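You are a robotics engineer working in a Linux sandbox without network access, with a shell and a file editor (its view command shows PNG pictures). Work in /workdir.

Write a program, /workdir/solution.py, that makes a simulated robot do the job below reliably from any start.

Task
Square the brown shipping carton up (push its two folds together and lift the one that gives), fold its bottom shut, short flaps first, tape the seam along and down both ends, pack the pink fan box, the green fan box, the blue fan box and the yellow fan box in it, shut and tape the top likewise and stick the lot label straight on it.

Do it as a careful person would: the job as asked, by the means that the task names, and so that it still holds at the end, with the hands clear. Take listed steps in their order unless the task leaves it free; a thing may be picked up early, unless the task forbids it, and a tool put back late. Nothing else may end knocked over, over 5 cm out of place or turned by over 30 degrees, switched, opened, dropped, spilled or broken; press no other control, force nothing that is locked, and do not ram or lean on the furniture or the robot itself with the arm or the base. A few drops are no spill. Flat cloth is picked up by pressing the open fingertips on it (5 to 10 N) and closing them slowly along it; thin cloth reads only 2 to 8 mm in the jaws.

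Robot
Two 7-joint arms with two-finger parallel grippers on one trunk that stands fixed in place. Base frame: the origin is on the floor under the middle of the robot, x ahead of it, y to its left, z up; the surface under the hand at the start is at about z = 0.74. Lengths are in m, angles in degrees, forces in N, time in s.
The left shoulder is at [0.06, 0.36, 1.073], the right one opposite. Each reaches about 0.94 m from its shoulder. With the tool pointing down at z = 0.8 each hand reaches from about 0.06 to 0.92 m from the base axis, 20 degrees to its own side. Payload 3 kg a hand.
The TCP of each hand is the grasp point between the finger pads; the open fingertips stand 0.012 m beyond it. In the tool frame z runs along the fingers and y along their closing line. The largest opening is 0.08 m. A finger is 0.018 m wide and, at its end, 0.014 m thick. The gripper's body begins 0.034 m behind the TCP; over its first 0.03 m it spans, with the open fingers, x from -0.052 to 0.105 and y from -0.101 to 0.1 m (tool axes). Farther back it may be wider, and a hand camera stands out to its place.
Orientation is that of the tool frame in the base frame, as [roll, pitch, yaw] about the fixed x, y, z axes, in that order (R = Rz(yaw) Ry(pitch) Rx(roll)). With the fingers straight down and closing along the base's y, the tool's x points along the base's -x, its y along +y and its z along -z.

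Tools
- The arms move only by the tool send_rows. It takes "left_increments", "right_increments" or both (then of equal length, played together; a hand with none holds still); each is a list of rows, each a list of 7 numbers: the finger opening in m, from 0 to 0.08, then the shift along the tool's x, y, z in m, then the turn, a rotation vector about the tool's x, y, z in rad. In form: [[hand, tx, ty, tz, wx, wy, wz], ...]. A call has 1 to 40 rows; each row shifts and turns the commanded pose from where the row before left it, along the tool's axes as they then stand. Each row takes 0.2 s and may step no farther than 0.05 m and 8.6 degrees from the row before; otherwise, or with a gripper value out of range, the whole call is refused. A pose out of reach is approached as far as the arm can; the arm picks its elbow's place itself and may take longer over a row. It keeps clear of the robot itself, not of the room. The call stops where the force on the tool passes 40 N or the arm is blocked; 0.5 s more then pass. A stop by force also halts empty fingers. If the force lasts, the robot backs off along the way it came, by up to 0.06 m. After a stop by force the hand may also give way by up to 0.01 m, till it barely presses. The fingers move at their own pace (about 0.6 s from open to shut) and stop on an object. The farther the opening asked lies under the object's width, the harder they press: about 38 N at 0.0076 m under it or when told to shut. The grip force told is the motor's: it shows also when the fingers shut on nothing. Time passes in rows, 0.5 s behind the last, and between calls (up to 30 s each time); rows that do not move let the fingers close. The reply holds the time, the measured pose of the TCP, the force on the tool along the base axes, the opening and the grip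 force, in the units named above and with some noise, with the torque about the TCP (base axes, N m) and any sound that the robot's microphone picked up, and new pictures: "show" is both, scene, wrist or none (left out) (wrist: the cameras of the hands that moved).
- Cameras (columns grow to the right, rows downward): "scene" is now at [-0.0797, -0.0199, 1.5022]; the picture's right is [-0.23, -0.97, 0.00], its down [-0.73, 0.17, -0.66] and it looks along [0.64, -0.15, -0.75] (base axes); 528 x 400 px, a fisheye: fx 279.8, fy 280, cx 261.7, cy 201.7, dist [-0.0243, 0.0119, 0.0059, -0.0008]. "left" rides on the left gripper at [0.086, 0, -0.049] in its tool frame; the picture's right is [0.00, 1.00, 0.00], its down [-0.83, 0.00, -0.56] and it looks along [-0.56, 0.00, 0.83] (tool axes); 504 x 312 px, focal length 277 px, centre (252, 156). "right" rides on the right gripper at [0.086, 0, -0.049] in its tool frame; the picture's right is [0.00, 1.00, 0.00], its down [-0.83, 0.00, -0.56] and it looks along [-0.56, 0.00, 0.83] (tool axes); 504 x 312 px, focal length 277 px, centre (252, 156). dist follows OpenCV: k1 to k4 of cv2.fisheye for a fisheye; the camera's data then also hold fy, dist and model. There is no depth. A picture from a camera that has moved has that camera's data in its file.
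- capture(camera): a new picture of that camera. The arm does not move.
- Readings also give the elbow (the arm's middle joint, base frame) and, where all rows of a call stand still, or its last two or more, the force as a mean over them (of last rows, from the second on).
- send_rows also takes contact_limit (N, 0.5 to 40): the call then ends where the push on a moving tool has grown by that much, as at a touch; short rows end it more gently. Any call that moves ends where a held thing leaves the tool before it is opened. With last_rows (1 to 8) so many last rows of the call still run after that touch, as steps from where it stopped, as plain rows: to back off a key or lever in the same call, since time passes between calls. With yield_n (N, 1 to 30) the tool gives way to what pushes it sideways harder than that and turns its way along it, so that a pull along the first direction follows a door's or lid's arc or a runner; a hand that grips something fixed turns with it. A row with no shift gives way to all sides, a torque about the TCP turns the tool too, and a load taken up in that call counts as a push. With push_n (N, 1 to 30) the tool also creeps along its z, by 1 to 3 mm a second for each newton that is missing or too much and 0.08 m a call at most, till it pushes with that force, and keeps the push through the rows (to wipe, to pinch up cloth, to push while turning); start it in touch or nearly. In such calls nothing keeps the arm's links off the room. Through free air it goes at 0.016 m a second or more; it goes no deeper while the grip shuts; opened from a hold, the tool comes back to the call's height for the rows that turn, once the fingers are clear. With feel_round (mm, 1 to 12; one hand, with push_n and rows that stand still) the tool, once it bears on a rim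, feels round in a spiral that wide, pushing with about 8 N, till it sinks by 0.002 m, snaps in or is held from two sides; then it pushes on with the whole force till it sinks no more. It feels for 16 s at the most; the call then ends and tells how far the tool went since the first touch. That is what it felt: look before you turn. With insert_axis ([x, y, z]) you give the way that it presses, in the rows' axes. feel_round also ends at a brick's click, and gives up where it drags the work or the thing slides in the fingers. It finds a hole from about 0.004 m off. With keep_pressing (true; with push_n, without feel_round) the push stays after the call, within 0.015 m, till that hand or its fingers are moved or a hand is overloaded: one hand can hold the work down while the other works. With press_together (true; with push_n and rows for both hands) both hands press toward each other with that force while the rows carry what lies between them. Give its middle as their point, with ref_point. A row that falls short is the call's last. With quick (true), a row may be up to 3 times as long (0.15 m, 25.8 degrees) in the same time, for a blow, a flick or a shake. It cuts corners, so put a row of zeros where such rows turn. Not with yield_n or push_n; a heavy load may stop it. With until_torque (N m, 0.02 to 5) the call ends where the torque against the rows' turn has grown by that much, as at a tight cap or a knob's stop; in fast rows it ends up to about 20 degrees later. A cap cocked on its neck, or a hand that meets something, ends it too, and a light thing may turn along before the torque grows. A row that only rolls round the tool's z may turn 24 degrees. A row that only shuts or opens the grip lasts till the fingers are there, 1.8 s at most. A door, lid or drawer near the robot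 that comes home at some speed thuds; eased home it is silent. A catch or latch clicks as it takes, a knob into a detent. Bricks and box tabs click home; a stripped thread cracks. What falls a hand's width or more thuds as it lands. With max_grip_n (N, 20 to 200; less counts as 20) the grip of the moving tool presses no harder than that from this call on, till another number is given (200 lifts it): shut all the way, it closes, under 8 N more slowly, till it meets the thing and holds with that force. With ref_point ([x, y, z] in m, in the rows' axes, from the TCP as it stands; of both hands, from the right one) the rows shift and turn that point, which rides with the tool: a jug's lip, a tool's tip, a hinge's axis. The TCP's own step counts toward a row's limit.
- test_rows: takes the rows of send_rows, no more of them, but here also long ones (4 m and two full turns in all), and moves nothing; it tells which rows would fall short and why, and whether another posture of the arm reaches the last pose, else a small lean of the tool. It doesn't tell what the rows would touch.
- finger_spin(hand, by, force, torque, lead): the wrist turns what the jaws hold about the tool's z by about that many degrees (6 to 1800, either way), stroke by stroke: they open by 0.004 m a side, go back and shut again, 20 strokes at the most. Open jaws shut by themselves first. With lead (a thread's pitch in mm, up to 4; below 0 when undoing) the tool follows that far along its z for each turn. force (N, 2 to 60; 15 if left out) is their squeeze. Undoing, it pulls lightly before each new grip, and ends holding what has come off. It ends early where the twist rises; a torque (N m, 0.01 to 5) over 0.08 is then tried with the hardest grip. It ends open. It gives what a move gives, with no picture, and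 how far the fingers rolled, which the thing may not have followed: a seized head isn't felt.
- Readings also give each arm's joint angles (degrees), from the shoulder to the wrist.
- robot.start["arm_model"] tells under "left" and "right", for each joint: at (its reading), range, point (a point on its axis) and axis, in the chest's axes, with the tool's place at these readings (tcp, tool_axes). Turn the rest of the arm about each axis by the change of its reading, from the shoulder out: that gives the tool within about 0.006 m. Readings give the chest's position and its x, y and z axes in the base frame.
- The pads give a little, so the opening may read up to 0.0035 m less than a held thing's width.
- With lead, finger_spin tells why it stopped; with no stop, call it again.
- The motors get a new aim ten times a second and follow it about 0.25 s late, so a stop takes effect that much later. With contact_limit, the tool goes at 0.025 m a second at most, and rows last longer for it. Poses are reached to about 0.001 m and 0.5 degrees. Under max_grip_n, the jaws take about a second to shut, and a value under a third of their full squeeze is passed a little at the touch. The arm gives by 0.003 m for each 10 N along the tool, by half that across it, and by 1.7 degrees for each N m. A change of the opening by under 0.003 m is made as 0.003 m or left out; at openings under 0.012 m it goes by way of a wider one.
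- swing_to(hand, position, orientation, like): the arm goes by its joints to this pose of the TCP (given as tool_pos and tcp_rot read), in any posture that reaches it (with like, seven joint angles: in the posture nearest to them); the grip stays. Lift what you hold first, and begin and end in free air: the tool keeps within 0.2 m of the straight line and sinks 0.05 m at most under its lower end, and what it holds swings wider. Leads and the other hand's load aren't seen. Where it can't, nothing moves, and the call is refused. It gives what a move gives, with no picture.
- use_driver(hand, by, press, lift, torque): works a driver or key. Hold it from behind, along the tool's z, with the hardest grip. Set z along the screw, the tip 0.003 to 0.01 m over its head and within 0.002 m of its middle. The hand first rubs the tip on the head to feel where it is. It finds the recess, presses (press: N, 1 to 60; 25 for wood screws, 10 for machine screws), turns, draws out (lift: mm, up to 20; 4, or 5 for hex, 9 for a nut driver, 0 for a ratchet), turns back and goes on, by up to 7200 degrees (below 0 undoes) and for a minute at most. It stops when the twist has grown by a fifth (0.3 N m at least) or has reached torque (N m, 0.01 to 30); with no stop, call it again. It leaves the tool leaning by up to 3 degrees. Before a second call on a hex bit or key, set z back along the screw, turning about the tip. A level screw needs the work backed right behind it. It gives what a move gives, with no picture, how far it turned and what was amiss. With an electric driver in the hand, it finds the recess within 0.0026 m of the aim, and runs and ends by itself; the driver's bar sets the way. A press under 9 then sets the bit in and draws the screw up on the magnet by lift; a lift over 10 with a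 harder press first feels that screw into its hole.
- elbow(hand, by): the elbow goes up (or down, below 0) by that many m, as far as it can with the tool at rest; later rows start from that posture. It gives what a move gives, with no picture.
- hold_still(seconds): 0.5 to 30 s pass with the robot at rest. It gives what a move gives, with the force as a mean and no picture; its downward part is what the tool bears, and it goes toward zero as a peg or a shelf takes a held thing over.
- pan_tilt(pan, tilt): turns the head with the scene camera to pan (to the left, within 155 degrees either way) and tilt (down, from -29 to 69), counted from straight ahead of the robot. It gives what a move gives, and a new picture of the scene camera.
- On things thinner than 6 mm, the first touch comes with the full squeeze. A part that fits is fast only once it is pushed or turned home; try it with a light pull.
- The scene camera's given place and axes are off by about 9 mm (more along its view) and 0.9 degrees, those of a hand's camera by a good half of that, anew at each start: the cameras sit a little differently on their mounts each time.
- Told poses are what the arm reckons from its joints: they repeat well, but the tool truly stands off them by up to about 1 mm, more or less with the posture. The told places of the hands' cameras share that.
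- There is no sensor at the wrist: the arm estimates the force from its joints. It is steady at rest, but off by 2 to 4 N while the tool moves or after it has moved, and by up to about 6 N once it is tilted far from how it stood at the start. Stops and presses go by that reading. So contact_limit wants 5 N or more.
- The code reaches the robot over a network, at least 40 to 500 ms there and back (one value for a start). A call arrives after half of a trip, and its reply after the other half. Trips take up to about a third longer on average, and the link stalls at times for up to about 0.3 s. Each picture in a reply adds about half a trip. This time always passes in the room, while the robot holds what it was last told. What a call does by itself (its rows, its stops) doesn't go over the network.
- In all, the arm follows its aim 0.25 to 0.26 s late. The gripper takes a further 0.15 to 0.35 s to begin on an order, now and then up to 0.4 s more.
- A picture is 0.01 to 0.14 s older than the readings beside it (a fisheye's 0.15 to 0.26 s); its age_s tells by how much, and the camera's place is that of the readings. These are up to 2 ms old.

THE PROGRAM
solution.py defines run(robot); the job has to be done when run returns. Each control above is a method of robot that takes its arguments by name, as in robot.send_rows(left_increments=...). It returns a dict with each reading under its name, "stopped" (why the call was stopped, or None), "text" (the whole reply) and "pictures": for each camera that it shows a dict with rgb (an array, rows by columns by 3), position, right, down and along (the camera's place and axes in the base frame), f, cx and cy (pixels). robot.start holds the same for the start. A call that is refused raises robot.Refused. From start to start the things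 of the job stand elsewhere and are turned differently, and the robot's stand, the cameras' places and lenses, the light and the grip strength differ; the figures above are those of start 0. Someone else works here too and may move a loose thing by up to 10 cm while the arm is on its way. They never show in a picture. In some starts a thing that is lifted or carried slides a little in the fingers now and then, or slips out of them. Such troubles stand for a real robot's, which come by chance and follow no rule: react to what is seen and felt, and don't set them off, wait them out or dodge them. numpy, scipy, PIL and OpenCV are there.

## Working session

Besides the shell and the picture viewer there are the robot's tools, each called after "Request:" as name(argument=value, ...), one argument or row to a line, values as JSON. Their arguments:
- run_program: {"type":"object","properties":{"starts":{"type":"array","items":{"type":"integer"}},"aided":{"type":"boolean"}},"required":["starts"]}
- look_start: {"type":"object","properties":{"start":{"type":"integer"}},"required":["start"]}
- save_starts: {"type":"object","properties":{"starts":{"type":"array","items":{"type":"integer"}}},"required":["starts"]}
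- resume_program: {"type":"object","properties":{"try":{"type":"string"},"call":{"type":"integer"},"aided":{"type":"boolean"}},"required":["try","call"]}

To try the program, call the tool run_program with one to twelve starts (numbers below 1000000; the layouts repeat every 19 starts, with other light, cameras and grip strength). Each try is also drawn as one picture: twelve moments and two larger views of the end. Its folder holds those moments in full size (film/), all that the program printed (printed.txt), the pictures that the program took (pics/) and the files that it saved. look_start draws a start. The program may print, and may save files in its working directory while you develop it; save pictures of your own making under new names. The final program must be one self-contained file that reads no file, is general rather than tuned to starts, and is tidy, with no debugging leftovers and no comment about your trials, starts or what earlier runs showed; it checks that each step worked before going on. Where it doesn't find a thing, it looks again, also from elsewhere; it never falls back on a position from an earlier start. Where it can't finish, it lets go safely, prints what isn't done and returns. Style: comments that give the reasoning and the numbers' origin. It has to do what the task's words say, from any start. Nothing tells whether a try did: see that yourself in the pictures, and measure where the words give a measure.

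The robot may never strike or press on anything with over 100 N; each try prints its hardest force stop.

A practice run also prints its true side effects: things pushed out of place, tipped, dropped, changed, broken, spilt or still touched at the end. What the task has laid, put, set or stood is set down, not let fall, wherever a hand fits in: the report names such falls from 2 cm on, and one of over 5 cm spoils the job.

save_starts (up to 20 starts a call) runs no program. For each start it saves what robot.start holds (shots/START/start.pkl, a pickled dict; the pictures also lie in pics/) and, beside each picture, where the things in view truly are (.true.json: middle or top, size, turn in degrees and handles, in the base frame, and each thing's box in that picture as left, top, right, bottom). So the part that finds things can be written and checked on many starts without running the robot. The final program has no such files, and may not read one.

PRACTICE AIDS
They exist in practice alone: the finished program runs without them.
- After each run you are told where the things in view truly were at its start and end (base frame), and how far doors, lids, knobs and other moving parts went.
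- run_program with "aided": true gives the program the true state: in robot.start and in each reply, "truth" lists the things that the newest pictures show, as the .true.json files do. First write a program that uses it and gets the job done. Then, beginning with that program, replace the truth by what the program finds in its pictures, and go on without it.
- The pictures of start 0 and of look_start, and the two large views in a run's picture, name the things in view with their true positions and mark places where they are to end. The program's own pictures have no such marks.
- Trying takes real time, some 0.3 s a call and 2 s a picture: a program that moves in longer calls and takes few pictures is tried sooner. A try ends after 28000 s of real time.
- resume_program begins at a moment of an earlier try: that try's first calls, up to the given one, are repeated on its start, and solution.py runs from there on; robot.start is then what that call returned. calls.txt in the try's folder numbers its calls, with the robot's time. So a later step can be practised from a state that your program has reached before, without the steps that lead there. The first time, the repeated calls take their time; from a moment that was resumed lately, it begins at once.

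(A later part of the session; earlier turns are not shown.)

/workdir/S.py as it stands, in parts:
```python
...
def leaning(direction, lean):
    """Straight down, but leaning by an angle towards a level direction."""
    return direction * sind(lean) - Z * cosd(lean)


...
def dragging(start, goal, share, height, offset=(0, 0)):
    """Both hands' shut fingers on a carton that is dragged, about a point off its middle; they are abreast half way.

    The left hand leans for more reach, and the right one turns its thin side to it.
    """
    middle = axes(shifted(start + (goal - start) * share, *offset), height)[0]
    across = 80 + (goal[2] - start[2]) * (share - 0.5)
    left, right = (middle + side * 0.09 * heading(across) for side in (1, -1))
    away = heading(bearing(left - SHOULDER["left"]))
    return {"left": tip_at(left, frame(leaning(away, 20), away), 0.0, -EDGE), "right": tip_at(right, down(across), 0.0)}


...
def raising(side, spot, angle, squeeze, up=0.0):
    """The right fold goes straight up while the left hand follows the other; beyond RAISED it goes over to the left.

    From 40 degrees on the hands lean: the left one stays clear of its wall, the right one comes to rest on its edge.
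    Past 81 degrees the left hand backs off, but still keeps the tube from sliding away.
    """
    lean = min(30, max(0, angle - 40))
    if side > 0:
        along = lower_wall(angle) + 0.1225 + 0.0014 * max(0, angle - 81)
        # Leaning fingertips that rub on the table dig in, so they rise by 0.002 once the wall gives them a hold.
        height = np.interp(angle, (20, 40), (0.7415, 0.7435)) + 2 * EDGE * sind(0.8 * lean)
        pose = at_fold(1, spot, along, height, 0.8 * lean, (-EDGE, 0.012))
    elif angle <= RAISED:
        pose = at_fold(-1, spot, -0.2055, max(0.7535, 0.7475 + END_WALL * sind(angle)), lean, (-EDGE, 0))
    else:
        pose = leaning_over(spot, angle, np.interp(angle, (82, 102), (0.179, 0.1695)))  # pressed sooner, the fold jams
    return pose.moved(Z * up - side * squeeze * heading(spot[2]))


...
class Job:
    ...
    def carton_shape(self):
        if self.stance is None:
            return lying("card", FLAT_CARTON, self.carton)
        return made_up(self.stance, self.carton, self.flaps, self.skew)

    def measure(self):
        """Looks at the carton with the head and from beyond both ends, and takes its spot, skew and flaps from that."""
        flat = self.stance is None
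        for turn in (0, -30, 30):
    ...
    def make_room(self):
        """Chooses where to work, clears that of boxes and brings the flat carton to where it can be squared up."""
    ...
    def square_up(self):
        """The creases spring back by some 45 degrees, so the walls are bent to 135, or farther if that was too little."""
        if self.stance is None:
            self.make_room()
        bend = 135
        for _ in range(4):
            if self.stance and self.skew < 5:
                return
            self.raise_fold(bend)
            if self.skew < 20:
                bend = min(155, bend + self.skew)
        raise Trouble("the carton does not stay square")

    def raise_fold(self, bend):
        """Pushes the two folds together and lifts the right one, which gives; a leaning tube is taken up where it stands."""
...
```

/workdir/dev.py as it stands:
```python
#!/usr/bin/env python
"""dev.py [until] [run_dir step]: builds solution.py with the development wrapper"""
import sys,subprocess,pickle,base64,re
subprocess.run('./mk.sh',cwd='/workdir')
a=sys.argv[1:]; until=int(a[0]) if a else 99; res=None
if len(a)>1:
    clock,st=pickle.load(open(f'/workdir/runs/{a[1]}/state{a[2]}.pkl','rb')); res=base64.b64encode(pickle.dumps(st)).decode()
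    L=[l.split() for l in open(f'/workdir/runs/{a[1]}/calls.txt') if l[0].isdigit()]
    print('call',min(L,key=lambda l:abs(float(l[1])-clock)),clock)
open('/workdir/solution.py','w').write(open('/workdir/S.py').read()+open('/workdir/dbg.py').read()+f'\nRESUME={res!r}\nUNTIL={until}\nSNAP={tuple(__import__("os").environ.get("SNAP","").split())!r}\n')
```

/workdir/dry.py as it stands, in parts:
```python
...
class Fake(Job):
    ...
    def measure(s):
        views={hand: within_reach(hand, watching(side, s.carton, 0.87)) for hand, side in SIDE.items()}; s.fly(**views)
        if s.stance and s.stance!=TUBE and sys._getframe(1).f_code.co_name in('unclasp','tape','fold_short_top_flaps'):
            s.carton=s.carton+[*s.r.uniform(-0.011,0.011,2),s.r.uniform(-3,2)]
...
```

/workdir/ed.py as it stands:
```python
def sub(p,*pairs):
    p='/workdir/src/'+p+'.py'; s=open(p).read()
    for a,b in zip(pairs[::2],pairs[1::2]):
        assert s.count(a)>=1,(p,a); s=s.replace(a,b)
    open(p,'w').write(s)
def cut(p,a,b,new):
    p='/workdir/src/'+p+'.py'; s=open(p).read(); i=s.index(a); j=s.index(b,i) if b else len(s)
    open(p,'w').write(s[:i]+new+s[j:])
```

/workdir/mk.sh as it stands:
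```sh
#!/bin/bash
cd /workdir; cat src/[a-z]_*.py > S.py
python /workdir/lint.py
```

```bash
cd /workdir && grep -n "^def " src/f_plan.py && sed -n '/^def plan_slide/,/^def plan_drag/p;/^def on_edge/,$p' src/f_plan.py | head -190
```

```text
11:def feeder_blocks(label):
15:def leaflet_blocks(leaflet):
19:def gun_blocks(gun):
24:def table_block(table):
28:def box_block(box):
32:def carton_block(spot, stance, top=None):
40:def gap(spheres, blocks):
49:def rims(quads):
55:def filled(use):
67:def trials(uses, blocks, room=ROOM):
77:def best_of(candidates, tried, what, least=0.0):
95:def depth_on(table, point):
101:def turn_uses(turn, start, goal, tilt):
113:def work_uses(work):
142:def nose_use(work):
149:def flat_rims(spot):
153:def squaring_uses(spot, work):
163:def spots_near(spot, table, depths, lefts, headings, per_degree):
170:def plan_work(table, label, blocks):
186:def drag_uses(start, goal, offset):
190:def plan_press(start, goal, table, blocks):
203:def plan_drag(start, goal, table, blocks):
218:def plan_squaring(flat, work, table, blocks):
229:def carrying_uses(spot, stance, tilt):
234:def carrying_trials(start, goal, stance, tilt, blocks):
243:def plan_tilt(start, goal, stance, blocks):
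247:def carrying_spots(carton, table):
254:def plan_labelling(carton, label, table, blocks, patience):
274:def grip_trials(box, grip, blocks):
280:def plan_grip(box, grips, blocks):
284:def plan_slide(box, table, blocks):
301:def plan_box_place(box, grip, taken, table, blocks):
318:def righting_uses(way):
323:def rightings(gun):
328:def righting_trials(way, table, blocks):
333:def plan_righting(gun, table, blocks):
337:def on_edge(gun):
341:def gap_to_gun(spheres, gun):
346:def plan_making_way(gun, carton, stance, table, blocks):
366:def plan_toppling(gun, table, blocks):
384:def plan_shove(gun, table, blocks):
def plan_slide(box, table, blocks):
    """For a box that the fingers cannot get round: a fingertip's pose on it, and a shift that brings it into the open."""
    leeway = min(0.004, gap(rims(place(FAN_BOX, box)), blocks) - 0.002)

    def tried(shift):
        for share in (1, 0.25, 0.5, 0.75):
            yield (gap(rims(place(FAN_BOX, box + shift * share)), blocks) - leeway) / 0.002 + 1
        yield min(depth_on(table, corner) for corner in place(FAN_BOX[4], box + shift)) / 0.02
        yield max(min(grip_trials(box + shift, grip, blocks)) for grip in OTHER_GRIPS[:8])

    shifts = [heading(angle) * way for way in (0.03, 0.05, 0.07, 0.1, 0.14, 0.18) for angle in range(0, 360, 20)]
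    shift = best_of(shifts, tried, "sliding a fan box")
    poses = [tip_at(axes(shifted(box, along), 0.775)[0], down(yaw, lean), 0.0, EDGE * np.sign(lean))
             for lean, along in ((0, 0), (15, 0), (30, 0), (40, 0.04), (40, -0.04)) for yaw in range(0, 360, 30)]
    return best_of(poses, lambda pose: trials([("left", pose), ("left", pose.moved(shift))], blocks, 0.008), "a finger on a fan box"), shift


def plan_box_place(box, grip, taken, table, blocks):
    """A place for a box that is clear of the spheres `taken` and where it can be picked up for packing."""
    def tried(spot):
        yield min(depth_on(table, corner) for corner in place(FAN_BOX[4], spot)) / 0.02
        yield gap(taken, [box_block(spot)]) / 0.03
        yield gap(rims(place(FAN_BOX, spot)), blocks) / 0.045
        yield from grip_trials(spot, grip, blocks)
        yield from grip_trials(spot, PACKING_GRIPS[grip[0] // 180], blocks)

    spots = [np.array([x, y, angle + grip[0]]) for x in np.arange(0.36, 0.82, 0.03) for y in np.arange(-0.1, 0.5, 0.03)
             for angle in (0, 90, -90, 180)]
    # Someone may move it on, so it should not lie at the end of the arm's reach.
    spots.sort(key=lambda spot: np.linalg.norm((spot - box)[:2]) + 0.0005 * abs(wrap(spot[2] - box[2]))
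               + 2 * max(0, math.dist(spot[:2], SHOULDER["left"][:2]) - 0.7))
    return best_of(spots, tried, "a box")


def righting_uses(way):
    first = way[0].opened(0.05)
    return [("right", pose) for pose in (first, first.moved(-0.08 * first.R[:, 2]), *way[3::3])]


def rightings(gun):
    """The ways to stand a fallen gun on its nose, the most upright grip first."""
    return sorted((righting(gun, pitch) for pitch in range(0, 171, 10)), key=lambda way: way[0].R[2, 2])


def righting_trials(way, table, blocks):
    yield -way[0].R[2, 2] / cosd(45)
    yield from trials(righting_uses(way), [*blocks, table_block(table)], 0.008)


def plan_righting(gun, table, blocks):
    return best_of(rightings(gun), partial(righting_trials, table=table, blocks=blocks), "the fingers at the tape gun", least=0.8)


def on_edge(gun):
def on_edge(gun):
    return abs(gun.R[2, 2]) < 0.5
    return abs(gun.R[2, 2]) < 0.5




def gap_to_gun(spheres, gun):
def gap_to_gun(spheres, gun):
    """For a gun that lies any way up."""
    """For a gun that lies any way up."""
    return gap(np.column_stack([(spheres[:, :3] - gun.position) @ gun.R + Z * GUN_Z, spheres[:, 3]]), gun_blocks((0, 0, 0)))
    return gap(np.column_stack([(spheres[:, :3] - gun.position) @ gun.R + Z * GUN_Z, spheres[:, 3]]), gun_blocks((0, 0, 0)))




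def plan_making_way(gun, carton, stance, table, blocks):
def plan_making_way(gun, carton, stance, table, blocks):
    """Where to carry the carton to get at a gun that has fallen beside it, and the hands' tilt that clears the gun."""
    """Where to carry the carton to get at a gun that has fallen beside it, and the hands' tilt that clears the gun."""
    uses = [rims(gun.carrying(GUN)) + [0, 0, 0, 0.08]] if on_edge(gun) else righting_uses(plan_righting(gun, table, blocks))
    uses = [rims(gun.carrying(GUN)) + [0, 0, 0, 0.08]] if on_edge(gun) else righting_uses(plan_righting(gun, table, blocks))


    if min(trials(uses, [carton_block(carton, stance)], 0.025)) >= 1:
    if min(trials(uses, [carton_block(carton, stance)], 0.025)) >= 1:
        raise NoRoom("the carton is not in the way")
        raise NoRoom("the carton is not in the way")


    def tried_tilt(tilt):
    def tried_tilt(tilt):
        return [min(ease, gap_to_gun(spheres, gun) / 0.01) for spheres, ease in map(filled, carrying_uses(carton, stance, tilt))]
        return [min(ease, gap_to_gun(spheres, gun) / 0.01) for spheres, ease in map(filled, carrying_uses(carton, stance, tilt))]


    def tried(spot):
    def tried(spot):
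        yield (depth_on(table, spot) - 0.089) / 0.02
        yield (depth_on(table, spot) - 0.089) / 0.02
        yield from trials(uses, [carton_block(spot, stance)], 0.025)
        yield from trials(uses, [carton_block(spot, stance)], 0.025)
        yield from carrying_trials(carton, spot, stance, tilt, blocks)
        yield from carrying_trials(carton, spot, stance, tilt, blocks)


    tilt = best_of(CARRYING_TILTS, tried_tilt, "the hands at the carton", least=0.3)
    tilt = best_of(CARRYING_TILTS, tried_tilt, "the hands at the carton", least=0.3)
    spots = [spot for spot in carrying_spots(carton, table) if 0.03 < spot[1] - carton[1] < 0.28 and spot[2] == carton[2]]
    spots = [spot for spot in carrying_spots(carton, table) if 0.03 < spot[1] - carton[1] < 0.28 and spot[2] == carton[2]]
    return best_of(spots, tried, "the carton", least=0.3), tilt
    return best_of(spots, tried, "the carton", least=0.3), tilt




def plan_toppling(gun, table, blocks):
def plan_toppling(gun, table, blocks):
    """For a gun that stands on edge: the shut fingers' pose on top of its roll, and their way that lays it over."""
    """For a gun that stands on edge: the shut fingers' pose on top of its roll, and their way that lays it over."""
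    top = gun.carrying(ROLL) + Z * 0.054
    top = gun.carrying(ROLL) + Z * 0.054


    def tried(candidate):
    def tried(candidate):
        pose, shift = candidate
        pose, shift = candidate
        yield depth_on(table, top + shift) / 0.05
        yield depth_on(table, top + shift) / 0.05
        # With the fingers down, the arm reaches the table up to 0.81 from its shoulder.
        # With the fingers down, the arm reaches the table up to 0.81 from its shoulder.
        yield (0.81 - math.dist((gun.carrying(gun_holding(NOMINAL_HOLD).position) + shift)[:2], SHOULDER["right"][:2])) / 0.05
        yield (0.81 - math.dist((gun.carrying(gun_holding(NOMINAL_HOLD).position) + shift)[:2], SHOULDER["right"][:2])) / 0.05
        yield gap(rims(gun.carrying(GUN) + shift), blocks) / ROOM
        yield gap(rims(gun.carrying(GUN) + shift), blocks) / ROOM
        yield from trials([("right", pose.moved(way)) for way in (0, Z * 0.1, shift + pose.R[:, 2] * 0.04)], blocks, 0.008)
        yield from trials([("right", pose.moved(way)) for way in (0, Z * 0.1, shift + pose.R[:, 2] * 0.04)], blocks, 0.008)


    # Towards its side plate, it lands the right way up.
    # Towards its side plate, it lands the right way up.
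    ways = itertools.product(bearing(gun.R[:, 2]) + np.array([180, 0]), (0, 15, -15, 30, -30), (0, 180, 90, -90))
    ways = itertools.product(bearing(gun.R[:, 2]) + np.array([180, 0]), (0, 15, -15, 30, -30), (0, 180, 90, -90))
    return best_of([(tip_at(top, down(angle + yaw, lean), 0.0), heading(angle) * 0.08) for angle, lean, yaw in ways],
    return best_of([(tip_at(top, down(angle + yaw, lean), 0.0), heading(angle) * 0.08) for angle, lean, yaw in ways],
                   tried, "the fingers at the tape gun")
                   tried, "the fingers at the tape gun")




def plan_shove(gun, table, blocks):
def plan_shove(gun, table, blocks):
    """For a fallen gun that cannot be gripped: the open fingers' pose beside its roll, and their way that pushes it free."""
    """For a fallen gun that cannot be gripped: the open fingers' pose beside its roll, and their way that pushes it free."""
    roll, body = gun.carrying(ROLL), rims(gun.carrying(GUN))
    roll, body = gun.carrying(ROLL), rims(gun.carrying(GUN))
    leeway = min(0.004, gap(body, blocks) - 0.004)
    leeway = min(0.004, gap(body, blocks) - 0.004)
    tip = np.append(roll[:2], TABLE + 0.018)
    tip = np.append(roll[:2], TABLE + 0.018)


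    def beside(angle, yaw, lean):
    def beside(angle, yaw, lean):
        poses = [tip_at(tip - heading(angle) * out, down(angle + yaw, lean), 0.035) for out in np.arange(0.04, 0.22, 0.01)]
        poses = [tip_at(tip - heading(angle) * out, down(angle + yaw, lean), 0.035) for out in np.arange(0.04, 0.22, 0.01)]
        return next((pose for pose in poses if min(gap_to_gun(hand_spheres(*pose.moved(Z * up)), gun) for up in (0, 0.04)) > 0.01), poses[-1])
        return next((pose for pose in poses if min(gap_to_gun(hand_spheres(*pose.moved(Z * up)), gun) for up in (0, 0.04)) > 0.01), poses[-1])


    def tried(candidate):
    def tried(candidate):
        pose, shift, travel = candidate
        pose, shift, travel = candidate
        yield depth_on(table, roll + shift) / 0.1
        yield depth_on(table, roll + shift) / 0.1
        for share in (1, 0.25, 0.5, 0.75):
        for share in (1, 0.25, 0.5, 0.75):
            yield (gap(body + np.append(shift * share, 0), blocks) - leeway) / 0.004 + 1
            yield (gap(body + np.append(shift * share, 0), blocks) - leeway) / 0.004 + 1
        yield from trials([("right", pose.moved(way)) for way in (0, Z * 0.1, travel)], blocks, 0.008)
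        yield from trials([("right", pose.moved(way)) for way in (0, Z * 0.1, travel)], blocks, 0.008)
        yield max(min(righting_trials(way, table, blocks)) for way in rightings(gun.moved(shift))[:5])
        yield max(min(righting_trials(way, table, blocks)) for way in rightings(gun.moved(shift))[:5])


    starts = [(beside(angle, *hand), heading(angle)) for hand in itertools.product((0, 180), (0, 25, -25)) for angle in range(0, 360, 20)]
    starts = [(beside(angle, *hand), heading(angle)) for hand in itertools.product((0, 180), (0, 25, -25)) for angle in range(0, 360, 20)]
    # The fingers come down up to 0.04 short of the gun.
    # The fingers come down up to 0.04 short of the gun.
    candidates = [(pose, ahead * way, ahead * (way + 0.04)) for way in (0.07, 0.11, 0.15) for pose, ahead in starts]
    candidates = [(pose, ahead * way, ahead * (way + 0.04)) for way in (0.07, 0.11, 0.15) for pose, ahead in starts]
    return best_of(candidates, tried, "the fingers at the tape gun")[::2]
```

```bash
cd /workdir && python - <<'E'
from ed import *
sub('e_poses', "so they rise by 0.002 once the wall gives them a hold.\n        height = np.interp(angle, (20, 40), (0.7415, 0.7435))",
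    "so they rise once the wall gives them a hold.\n        height = np.interp(angle, (20, 40), (0.7415, 0.745))",
    "leaning(away, 20)", "leaning(away, 15)")
sub('g_job', '''        if self.stance is None:
            self.make_room()
        bend = 135
        for _ in range(4):
            if self.stance and self.skew < 5:
                return
''', '''        bend = 135
        for _ in range(4):
            if self.stance and self.skew < 5:
                return
            if self.stance and self.skew > 83:  # it has sunk flat again
                self.stance = None
                self.measure()
            if self.stance is None:
                self.make_room()
''')
E
./dev.py && time python dry.py 1 0 2>&1 | tail -5
```

```text
15 0 [ 0.597 -0.16  85.   ] g>0.51,0.08 p>0.69,0.29 drag y>0.75,0.23 carry15[ 0.   -0.14  0.  ]
16 0 [ 0.428 -0.2   90.   ] g>0.48,0.29 p>0.66,0.32 drag drag drag b>0.54,0.20 carry25[-0.   -0.05  0.  ]
17 0 [ 0.548 -0.2   85.   ] p>0.48,0.29 drag y>0.72,0.17 carry15[-0.   -0.03  0.  ]
18 0 [ 0.598 -0.16  85.   ] p>0.72,0.20 drag carry15[ 0.01 -0.09  0.  ]
bad 0 of 19
real	0m30.286s
user	0m58.667s
sys	0m0.136s
```

Request:
run_program(
  starts=[153,154,155,158,160,161,163,164,165,166,168,170],
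  aided=true,
)

```text
start 153: the program ran to its end; ended at 672 s after 378 calls; force stops 0; side effects: none; picture: runs/140_start153/film.png
truly, at the start (base frame, m): pink fan box middle [0.398, 0.064, 0.759], turned 102.0 degrees; brown shipping carton inside top [0.417, -0.145, 0.828], turned -88.0 degrees; green fan box middle [0.539, 0.058, 0.759], turned -1.0 degrees; blue fan box middle [0.525, 0.198, 0.759], turned 21.0 degrees; yellow fan box middle [0.72, 0.128, 0.759], turned -143.0 degrees; lot label middle [0.678, -0.048, 0.815], turned -76.0 degrees; brown shipping carton front top flap middle [0.555, -0.141, 0.742], turned to 0.0 degrees (shut 90.0, open 0.0); brown shipping carton left top flap middle [0.55, -0.106, 0.749], turned to 0.0 degrees (shut 90.0, open 0.0); brown shipping carton back top flap middle [0.561, -0.31, 0.752], turned to 0.0 degrees (shut 90.0, open 0.0); brown shipping carton left wall middle [0.461, -0.108, 0.749], turned to 2.0 degrees (shut 90.0, open 0.0); brown shipping carton back wall middle [0.467, -0.313, 0.752], turned to 178.0 degrees (shut 90.0, open 0.0); brown shipping carton front bottom flap middle [0.368, -0.146, 0.742], turned to 0.0 degrees (shut 90.0, open 0.0); brown shipping carton left bottom flap middle [0.371, -0.111, 0.749], turned to 0.0 degrees (shut 90.0, open 0.0); brown shipping carton back bottom flap middle [0.373, -0.316, 0.752], turned to 0.0 degrees (shut 90.0, open 0.0); label feeder middle [0.703, -0.042, 0.777], turned -76.0 degrees; leaflet middle [0.894, -0.254, 0.873], turned -88.0 degrees
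truly, at the end (base frame, m): brown shipping carton middle [0.385, -0.158, 0.876], turned -101.0 degrees; pink fan box middle [0.36, 0.14, 0.759], turned 90.0 degrees; green fan box middle [0.45, 0.289, 0.759], turned 0.0 degrees; blue fan box middle [0.525, 0.198, 0.759], turned 21.0 degrees; yellow fan box middle [0.72, 0.128, 0.759], turned -143.0 degrees; lot label middle [0.678, -0.048, 0.815], turned -76.0 degrees; brown shipping carton right wall middle [0.447, -0.291, 0.876], turned to 92.1 degrees (shut 90.0, open 0.0); brown shipping carton right bottom flap middle [0.454, -0.249, 0.922], turned to 92.1 degrees (shut 90.0, open 0.0); red tape gun middle [0.374, -0.419, 0.769], turned -47.0 degrees
truly, parts that move: brown shipping carton front top flap turns from 90 (shut) to 0 (open) degrees: 0 at the start, 0 to 1.2 on the way, 0.3 at the end; brown shipping carton left top flap turns from 90 (shut) to 0 (open) degrees: 0 at the start, 0 to 0 on the way, 0 at the end; brown shipping carton back top flap turns from 90 (shut) to 0 (open) degrees: 0 at the start, -0.4 to 2.1 on the way, 1 at the end; brown shipping carton left wall turns from 90 (shut) to 0 (open) degrees: 2 at the start, 2 to 134.6 on the way, 92.1 at the end; brown shipping carton back wall turns from 90 (shut) to 0 (open) degrees: 178 at the start, 45.4 to 178 on the way, 87.9 at the end; brown shipping carton front bottom flap turns from 90 (shut) to 0 (open) degrees: 0 at the start, 0 to 79.5 on the way, 46.1 at the end; brown shipping carton left bottom flap turns from 90 (shut) to 0 (open) degrees: 0 at the start, 0 to 148.8 on the way, 90.4 at the end; brown shipping carton back bottom flap turns from 90 (shut) to 0 (open) degrees: 0 at the start, 0 to 82.5 on the way, 48.1 at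 the end
Trying again because a move ended early (stopped in row 8 (right hand): the held thing left the tool; the commanded pose is now the measured one).
Trying again because there is no room for the fingers at the tape gun.
Trying again because there is no room for the fingers at the tape gun.
TROUBLE in 5 tape the bottom : there is no room for the fingers at the tape gun

start 154: the program ran to its end; ended at 1984 s after 977 calls; force stops 1, the hardest at 40 N; side effects: none; picture: runs/140_start154/film.png
truly, at the start (base frame, m): brown shipping carton middle [0.7, -0.261, 0.742], turned -89.0 degrees; pink fan box middle [0.568, -0.053, 0.759], turned 172.0 degrees; brown shipping carton inside top [0.656, -0.262, 0.828], turned -89.0 degrees; green fan box middle [0.562, 0.035, 0.759], turned -10.0 degrees; blue fan box middle [0.626, 0.207, 0.759], turned -40.0 degrees; yellow fan box middle [0.84, 0.187, 0.759], turned -49.0 degrees; lot label middle [0.775, 0.003, 0.815], turned -65.0 degrees; brown shipping carton left bottom flap middle [0.609, -0.227, 0.749], turned to 0.0 degrees (shut 90.0, open 0.0); brown shipping carton front bottom flap middle [0.606, -0.263, 0.742], turned to 0.0 degrees (shut 90.0, open 0.0); brown shipping carton back bottom flap middle [0.61, -0.432, 0.752], turned to 0.0 degrees (shut 90.0, open 0.0); brown shipping carton left wall middle [0.699, -0.225, 0.749], turned to 2.0 degrees (shut 90.0, open 0.0); brown shipping carton back wall middle [0.704, -0.43, 0.752], turned to 178.0 degrees (shut 90.0, open 0.0); brown shipping carton left top flap middle [0.789, -0.223, 0.749], turned to 0.0 degrees (shut 90.0, open 0.0); brown shipping carton front top flap middle [0.794, -0.258, 0.742], turned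 to 0.0 degrees (shut 90.0, open 0.0); label feeder middle [0.799, 0.013, 0.777], turned -65.0 degrees; brown shipping carton back top flap middle [0.798, -0.428, 0.752], turned to 0.0 degrees (shut 90.0, open 0.0)
truly, at the end (base frame, m): brown shipping carton middle [0.661, -0.315, 0.792], turned -93.0 degrees; lot label middle [0.531, -0.317, 0.845], turned 177.0 degrees; brown shipping carton right top flap middle [0.569, -0.392, 0.839], turned to 89.9 degrees (shut 90.0, open 0.0); brown shipping carton right wall middle [0.567, -0.435, 0.792], turned to 88.0 degrees (shut 90.0, open 0.0); brown shipping carton back top flap middle [0.531, -0.313, 0.843], turned to 90.2 degrees (shut 90.0, open 0.0)
truly, parts that move: brown shipping carton left bottom flap turns from 90 (shut) to 0 (open) degrees: 0 at the start, 0 to 150.8 on the way, 89.7 at the end; brown shipping carton front bottom flap turns from 90 (shut) to 0 (open) degrees: 0 at the start, 0 to 90.3 on the way, 90.1 at the end; brown shipping carton back bottom flap turns from 90 (shut) to 0 (open) degrees: 0 at the start, 0 to 90.3 on the way, 90 at the end; brown shipping carton left wall turns from 90 (shut) to 0 (open) degrees: 2 at the start, 2 to 133.8 on the way, 88 at the end; brown shipping carton back wall turns from 90 (shut) to 0 (open) degrees: 178 at the start, 46.2 to 178 on the way, 92 at the end; brown shipping carton left top flap turns from 90 (shut) to 0 (open) degrees: 0 at the start, 0 to 93.1 on the way, 89.9 at the end; brown shipping carton front top flap turns from 90 (shut) to 0 (open) degrees: 0 at the start, -0.2 to 90.3 on the way, 90.2 at the end; brown shipping carton back top flap turns from 90 (shut) to 0 (open) degrees: 0 at the start, -0.1 to 90.3 on the way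, 90.2 at the end
Trying again because the pictures of the table do not agree.
Trying again because a move ended early (stopped in row 13 (left hand): the force on the tool passed its limit at 40 N (the readings are from after the stop); the commanded pose is now the measured one).
Trying again because a move ended early (stopped in row 10 (right hand): the held thing left the tool; the commanded pose is now the measured one).
all steps done 1983.9

start 155: the program ran to its end; ended at 193 s after 98 calls; force stops 6, the hardest at 51 N; side effects: none; picture: runs/140_start155/film.png
truly, at the start (base frame, m): brown shipping carton middle [0.512, -0.11, 0.742], turned -93.0 degrees; pink fan box middle [0.436, 0.089, 0.759], turned 3.0 degrees; brown shipping carton inside top [0.468, -0.108, 0.828], turned -93.0 degrees; green fan box middle [0.597, 0.103, 0.759], turned -99.0 degrees; blue fan box middle [0.509, 0.209, 0.759], turned 102.0 degrees; yellow fan box middle [0.648, 0.31, 0.759], turned 150.0 degrees; lot label middle [0.684, 0.078, 0.815], turned -84.0 degrees; brown shipping carton back wall middle [0.504, -0.28, 0.752], turned to 178.0 degrees (shut 90.0, open 0.0); brown shipping carton left wall middle [0.514, -0.075, 0.749], turned to 2.0 degrees (shut 90.0, open 0.0); brown shipping carton front bottom flap middle [0.418, -0.106, 0.742], turned to 0.0 degrees (shut 90.0, open 0.0); brown shipping carton back bottom flap middle [0.41, -0.275, 0.752], turned to 0.0 degrees (shut 90.0, open 0.0); brown shipping carton left bottom flap middle [0.424, -0.071, 0.749], turned to 0.0 degrees (shut 90.0, open 0.0); brown shipping carton front top flap middle [0.606, -0.115, 0.742], turned to 0.0 degrees (shut 90.0, open 0.0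); brown shipping carton left top flap middle [0.604, -0.079, 0.749], turned to 0.0 degrees (shut 90.0, open 0.0); brown shipping carton back top flap middle [0.598, -0.284, 0.752], turned to 0.0 degrees (shut 90.0, open 0.0); label feeder middle [0.71, 0.081, 0.777], turned -84.0 degrees
truly, at the end (base frame, m): pink fan box middle [0.436, 0.089, 0.759], turned 3.0 degrees; brown shipping carton inside top [0.468, -0.108, 0.828], turned -93.0 degrees; green fan box middle [0.599, 0.108, 0.759], turned -99.0 degrees; blue fan box middle [0.509, 0.209, 0.759], turned 102.0 degrees; yellow fan box middle [0.648, 0.31, 0.759], turned 150.0 degrees; lot label middle [0.684, 0.078, 0.815], turned -84.0 degrees
truly, parts that move: brown shipping carton back wall turns from 90 (shut) to 0 (open) degrees: 178 at the start, 178 to 178 on the way, 178 at the end; brown shipping carton left wall turns from 90 (shut) to 0 (open) degrees: 2 at the start, 2 to 2 on the way, 2 at the end; brown shipping carton front bottom flap turns from 90 (shut) to 0 (open) degrees: 0 at the start, 0 to 0 on the way, 0 at the end; brown shipping carton back bottom flap turns from 90 (shut) to 0 (open) degrees: 0 at the start, 0 to 0 on the way, 0 at the end; brown shipping carton left bottom flap turns from 90 (shut) to 0 (open) degrees: 0 at the start, 0 to 0 on the way, 0 at the end; brown shipping carton front top flap turns from 90 (shut) to 0 (open) degrees: 0 at the start, 0 to 0 on the way, 0 at the end; brown shipping carton left top flap turns from 90 (shut) to 0 (open) degrees: 0 at the start, 0 to 0 on the way, 0 at the end; brown shipping carton back top flap turns from 90 (shut) to 0 (open) degrees: 0 at the start, 0 to 0 on the way, 0 at the end
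Trying again because a move ended early (stopped in row 10 (left hand): the force on the tool passed its limit at 47 N (the readings are from after the stop); the commanded pose is now the measured one).
Trying again because a move ended early (stopped in row 10 (left hand): the force on the tool passed its limit at 40 N (the readings are from after the stop); the commanded pose is now the measured one).
Trying again because a move ended early (stopped in row 4 (left hand): the force on the tool passed its limit at 44 N (the readings are from after the stop); the commanded pose is now the measured one).
TROUBLE in 1 square the carton up : a move ended early (stopped in row 4 (left hand): the force on the tool passed its limit at 51 N (the readings are from after the stop); the commanded pose is now the measured one)

start 158: the program ran to its end; ended at 817 s after 359 calls; force stops 0; side effects: pk gun on the floor; pk gun is still touched; picture: runs/140_start158/film.png
truly, at the start (base frame, m): pink fan box middle [0.647, 0.042, 0.759], turned 21.0 degrees; brown shipping carton inside top [0.636, -0.197, 0.828], turned -61.0 degrees; green fan box middle [0.615, 0.167, 0.759], turned 146.0 degrees; blue fan box middle [0.621, 0.345, 0.759], turned 123.0 degrees; yellow fan box middle [0.858, 0.215, 0.759], turned -4.0 degrees; lot label middle [0.799, 0.079, 0.815], turned -115.0 degrees; brown shipping carton left bottom flap middle [0.579, -0.188, 0.749], turned to 0.0 degrees (shut 90.0, open 0.0); brown shipping carton front bottom flap middle [0.593, -0.221, 0.742], turned to 0.0 degrees (shut 90.0, open 0.0); brown shipping carton left wall middle [0.657, -0.144, 0.749], turned to 2.0 degrees (shut 90.0, open 0.0); brown shipping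 carton back bottom flap middle [0.676, -0.369, 0.752], turned to 0.0 degrees (shut 90.0, open 0.0); brown shipping carton back wall middle [0.758, -0.323, 0.752], turned to 178.0 degrees (shut 90.0, open 0.0); brown shipping carton left top flap middle [0.736, -0.1, 0.749], turned to 0.0 degrees (shut 90.0, open 0.0); brown shipping carton front top flap middle [0.756, -0.129, 0.742], turned to 0.0 degrees (shut 90.0, open 0.0); brown shipping carton back top flap middle [0.839, -0.277, 0.752], turned to 0.0 degrees (shut 90.0, open 0.0)
truly, at the end (base frame, m): brown shipping carton middle [0.513, -0.15, 0.876], turned -94.0 degrees; pink fan box middle [0.75, 0.35, 0.759], turned 90.0 degrees; brown shipping carton inside top [0.599, -0.157, 0.921], turned -94.0 degrees; green fan box middle [0.615, 0.167, 0.759], turned 147.0 degrees; blue fan box middle [0.621, 0.345, 0.759], turned 123.0 degrees; yellow fan box middle [0.858, 0.215, 0.759], turned -4.0 degrees; lot label middle [0.799, 0.079, 0.815], turned -115.0 degrees
truly, parts that move: brown shipping carton left bottom flap turns from 90 (shut) to 0 (open) degrees: 0 at the start, 0 to 150.2 on the way, 91.4 at the end; brown shipping carton front bottom flap turns from 90 (shut) to 0 (open) degrees: 0 at the start, 0 to 90.3 on the way, 53.4 at the end; brown shipping carton left wall turns from 90 (shut) to 0 (open) degrees: 2 at the start, 2 to 134 on the way, 88 at the end; brown shipping carton back bottom flap turns from 90 (shut) to 0 (open) degrees: 0 at the start, 0 to 90.4 on the way, 53.4 at the end; brown shipping carton back wall turns from 90 (shut) to 0 (open) degrees: 178 at the start, 46 to 178 on the way, 92 at the end; brown shipping carton left top flap turns from 90 (shut) to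 0 (open) degrees: 0 at the start, 0 to 0 on the way, 0 at the end; brown shipping carton front top flap turns from 90 (shut) to 0 (open) degrees: 0 at the start, 0 to 2.2 on the way, 1.8 at the end; brown shipping carton back top flap turns from 90 (shut) to 0 (open) degrees: 0 at the start, -0.1 to 1.6 on the way, 0.3 at the end
Trying again because a move ended early (stopped in row 17 (right hand): the held thing left the tool; the commanded pose is now the measured one).
Trying again because the tape gun was not found.
Trying again because the tape gun was not found.
TROUBLE in 5 tape the bottom : the tape gun was not found

start 160: the program ran to its end; ended at 1886 s after 928 calls; force stops 0; side effects: none; picture: runs/140_start160/film.png
truly, at the start (base frame, m): pink fan box middle [0.654, -0.113, 0.759], turned -179.0 degrees; brown shipping carton inside top [0.594, -0.313, 0.828], turned -75.0 degrees; green fan box middle [0.506, -0.038, 0.759], turned -13.0 degrees; blue fan box middle [0.622, 0.086, 0.759], turned -164.0 degrees; yellow fan box middle [0.821, 0.072, 0.759], turned -160.0 degrees; lot label middle [0.786, -0.105, 0.815], turned -74.0 degrees; brown shipping carton front bottom flap middle [0.546, -0.325, 0.742], turned to 0.0 degrees (shut 90.0, open 0.0); brown shipping carton left bottom flap middle [0.541, -0.29, 0.749], turned to 0.0 degrees (shut 90.0, open 0.0); brown shipping carton back bottom flap middle [0.589, -0.49, 0.752], turned to 0.0 degrees (shut 90.0, open 0.0); brown shipping carton left wall middle [0.628, -0.268, 0.749], turned to 2.0 degrees (shut 90.0, open 0.0); brown shipping carton back wall middle [0.679, -0.466, 0.752], turned to 178.0 degrees (shut 90.0, open 0.0); brown shipping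 carton left top flap middle [0.715, -0.245, 0.749], turned to 0.0 degrees (shut 90.0, open 0.0); brown shipping carton front top flap middle [0.728, -0.278, 0.742], turned to 0.0 degrees (shut 90.0, open 0.0); brown shipping carton back top flap middle [0.77, -0.443, 0.752], turned to 0.0 degrees (shut 90.0, open 0.0); propeller middle [0.667, 0.765, 0.752], turned -90.0 degrees; red tape gun middle [0.685, -0.677, 0.769], turned -3.0 degrees
truly, at the end (base frame, m): brown shipping carton middle [0.621, 0.024, 0.792], turned -118.0 degrees; lot label middle [0.577, 0.04, 0.845], turned 152.0 degrees; brown shipping carton left top flap middle [0.58, 0.131, 0.839], turned to 89.9 degrees (shut 90.0, open 0.0); brown shipping carton back top flap middle [0.502, 0.079, 0.843], turned to 90.1 degrees (shut 90.0, open 0.0)
truly, parts that move: brown shipping carton front bottom flap turns from 90 (shut) to 0 (open) degrees: 0 at the start, 0 to 90.3 on the way, 90.1 at the end; brown shipping carton left bottom flap turns from 90 (shut) to 0 (open) degrees: 0 at the start, 0 to 149.9 on the way, 89.7 at the end; brown shipping carton back bottom flap turns from 90 (shut) to 0 (open) degrees: 0 at the start, 0 to 90.3 on the way, 90 at the end; brown shipping carton left wall turns from 90 (shut) to 0 (open) degrees: 2 at the start, 2 to 135 on the way, 87.8 at the end; brown shipping carton back wall turns from 90 (shut) to 0 (open) degrees: 178 at the start, 45 to 178 on the way, 92.2 at the end; brown shipping carton left top flap turns from 90 (shut) to 0 (open) degrees: 0 at the start, 0 to 93.6 on the way, 89.9 at the end; brown shipping carton front top flap turns from 90 (shut) to 0 (open) degrees: 0 at the start, 0 to 90.3 on the way, 90.2 at the end; brown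 shipping carton back top flap turns from 90 (shut) to 0 (open) degrees: 0 at the start, -0.4 to 90.3 on the way, 90.1 at the end
Trying again because a move ended early (stopped in row 31 (right hand): the held thing left the tool; the commanded pose is now the measured one).
all steps done 1885.5

start 161: the program ran to its end; ended at 599 s after 339 calls; force stops 0; side effects: none; picture: runs/140_start161/film.png
truly, at the start (base frame, m): brown shipping carton middle [0.595, -0.135, 0.742], turned -90.0 degrees; pink fan box middle [0.56, 0.065, 0.759], turned 0.0 degrees; brown shipping carton inside top [0.55, -0.135, 0.828], turned -90.0 degrees; green fan box middle [0.56, 0.143, 0.759], turned 2.0 degrees; blue fan box middle [0.563, 0.295, 0.759], turned -121.0 degrees; yellow fan box middle [0.692, 0.221, 0.759], turned 57.0 degrees; lot label middle [0.745, 0.08, 0.815], turned -90.0 degrees; brown shipping carton back wall middle [0.595, -0.305, 0.752], turned to 178.0 degrees (shut 90.0, open 0.0); brown shipping carton back top flap middle [0.689, -0.305, 0.752], turned to 0.0 degrees (shut 90.0, open 0.0); brown shipping carton back bottom flap middle [0.501, -0.305, 0.752], turned to 0.0 degrees (shut 90.0, open 0.0); brown shipping carton front top flap middle [0.689, -0.135, 0.742], turned to 0.0 degrees (shut 90.0, open 0.0); brown shipping carton left top flap middle [0.685, -0.1, 0.749], turned to 0.0 degrees (shut 90.0, open 0.0); brown shipping carton left wall middle [0.595, -0.1, 0.749], turned to 2.0 degrees (shut 90.0, open 0.0); brown shipping carton front bottom flap middle [0.501, -0.135, 0.742], turned to 0.0 degrees (shut 90.0, open 0.0); brown shipping carton left bottom flap middle [0.505, -0.1, 0.749],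 turned to 0.0 degrees (shut 90.0, open 0.0); red tape gun middle [0.639, -0.561, 0.769], turned 10.0 degrees
truly, at the end (base frame, m): brown shipping carton middle [0.466, -0.189, 0.876], turned -95.0 degrees; pink fan box middle [0.748, 0.379, 0.759], turned 0.0 degrees; green fan box middle [0.56, 0.144, 0.759], turned 3.0 degrees; blue fan box middle [0.563, 0.295, 0.759], turned -121.0 degrees; yellow fan box middle [0.692, 0.221, 0.759], turned 57.0 degrees; lot label middle [0.745, 0.08, 0.815], turned -90.0 degrees; brown shipping carton right wall middle [0.541, -0.319, 0.876], turned to 89.0 degrees (shut 90.0, open 0.0); brown shipping carton right bottom flap middle [0.545, -0.276, 0.922], turned to 91.4 degrees (shut 90.0, open 0.0)
truly, parts that move: brown shipping carton back wall turns from 90 (shut) to 0 (open) degrees: 178 at the start, 45 to 178 on the way, 91 at the end; brown shipping carton back top flap turns from 90 (shut) to 0 (open) degrees: 0 at the start, 0 to 1.2 on the way, 0.4 at the end; brown shipping carton back bottom flap turns from 90 (shut) to 0 (open) degrees: 0 at the start, 0 to 90.3 on the way, 51.7 at the end; brown shipping carton front top flap turns from 90 (shut) to 0 (open) degrees: 0 at the start, 0 to 2.4 on the way, 1.8 at the end; brown shipping carton left top flap turns from 90 (shut) to 0 (open) degrees: 0 at the start, 0 to 0 on the way, 0 at the end; brown shipping carton left wall turns from 90 (shut) to 0 (open) degrees: 2 at the start, 2 to 135 on the way, 89 at the end; brown shipping carton front bottom flap turns from 90 (shut) to 0 (open) degrees: 0 at the start, 0 to 90.3 on the way, 51.4 at the end; brown shipping carton left bottom flap turns from 90 (shut) to 0 (open) degrees: 0 at the start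, 0 to 148.6 on the way, 90.4 at the end
Trying again because a move ended early (stopped in row 9 (right hand): the held thing left the tool; the commanded pose is now the measured one).
Trying again because there is no room for the fingers at the tape gun.
Trying again because there is no room for the fingers at the tape gun.
TROUBLE in 5 tape the bottom : there is no room for the fingers at the tape gun

start 163: the program ran to its end; ended at 1417 s after 680 calls; force stops 0; side effects: none; picture: runs/140_start163/film.png
truly, at the start (base frame, m): brown shipping carton middle [0.556, -0.142, 0.742], turned -73.0 degrees; pink fan box middle [0.527, 0.043, 0.759], turned 14.0 degrees; brown shipping carton inside top [0.513, -0.156, 0.829], turned -73.0 degrees; green fan box middle [0.533, 0.174, 0.759], turned -177.0 degrees; blue fan box middle [0.537, 0.272, 0.759], turned -157.0 degrees; yellow fan box middle [0.693, 0.315, 0.759], turned -75.0 degrees; lot label middle [0.727, 0.063, 0.815], turned -76.0 degrees; brown shipping carton left wall middle [0.545, -0.109, 0.749], turned to 2.0 degrees (shut 90.0, open 0.0); brown shipping carton left top flap middle [0.631, -0.082, 0.749], turned to 0.0 degrees (shut 90.0, open 0.0); brown shipping carton front top flap middle [0.645, -0.114, 0.742], turned to 0.0 degrees (shut 90.0, open 0.0); brown shipping carton back wall middle [0.607, -0.304, 0.752], turned to 178.0 degrees (shut 90.0, open 0.0); brown shipping carton left bottom flap middle [0.459, -0.136, 0.749], turned to 0.0 degrees (shut 90.0, open 0.0); brown shipping carton front bottom flap middle [0.466, -0.17, 0.742], turned to 0.0 degrees (shut 90.0, open 0.0); brown shipping carton back top flap middle [0.696, -0.276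, 0.752], turned to 0.0 degrees (shut 90.0, open 0.0); brown shipping carton back bottom flap middle [0.517, -0.332, 0.752], turned to 0.0 degrees (shut 90.0, open 0.0); label feeder middle [0.753, 0.069, 0.777], turned -76.0 degrees
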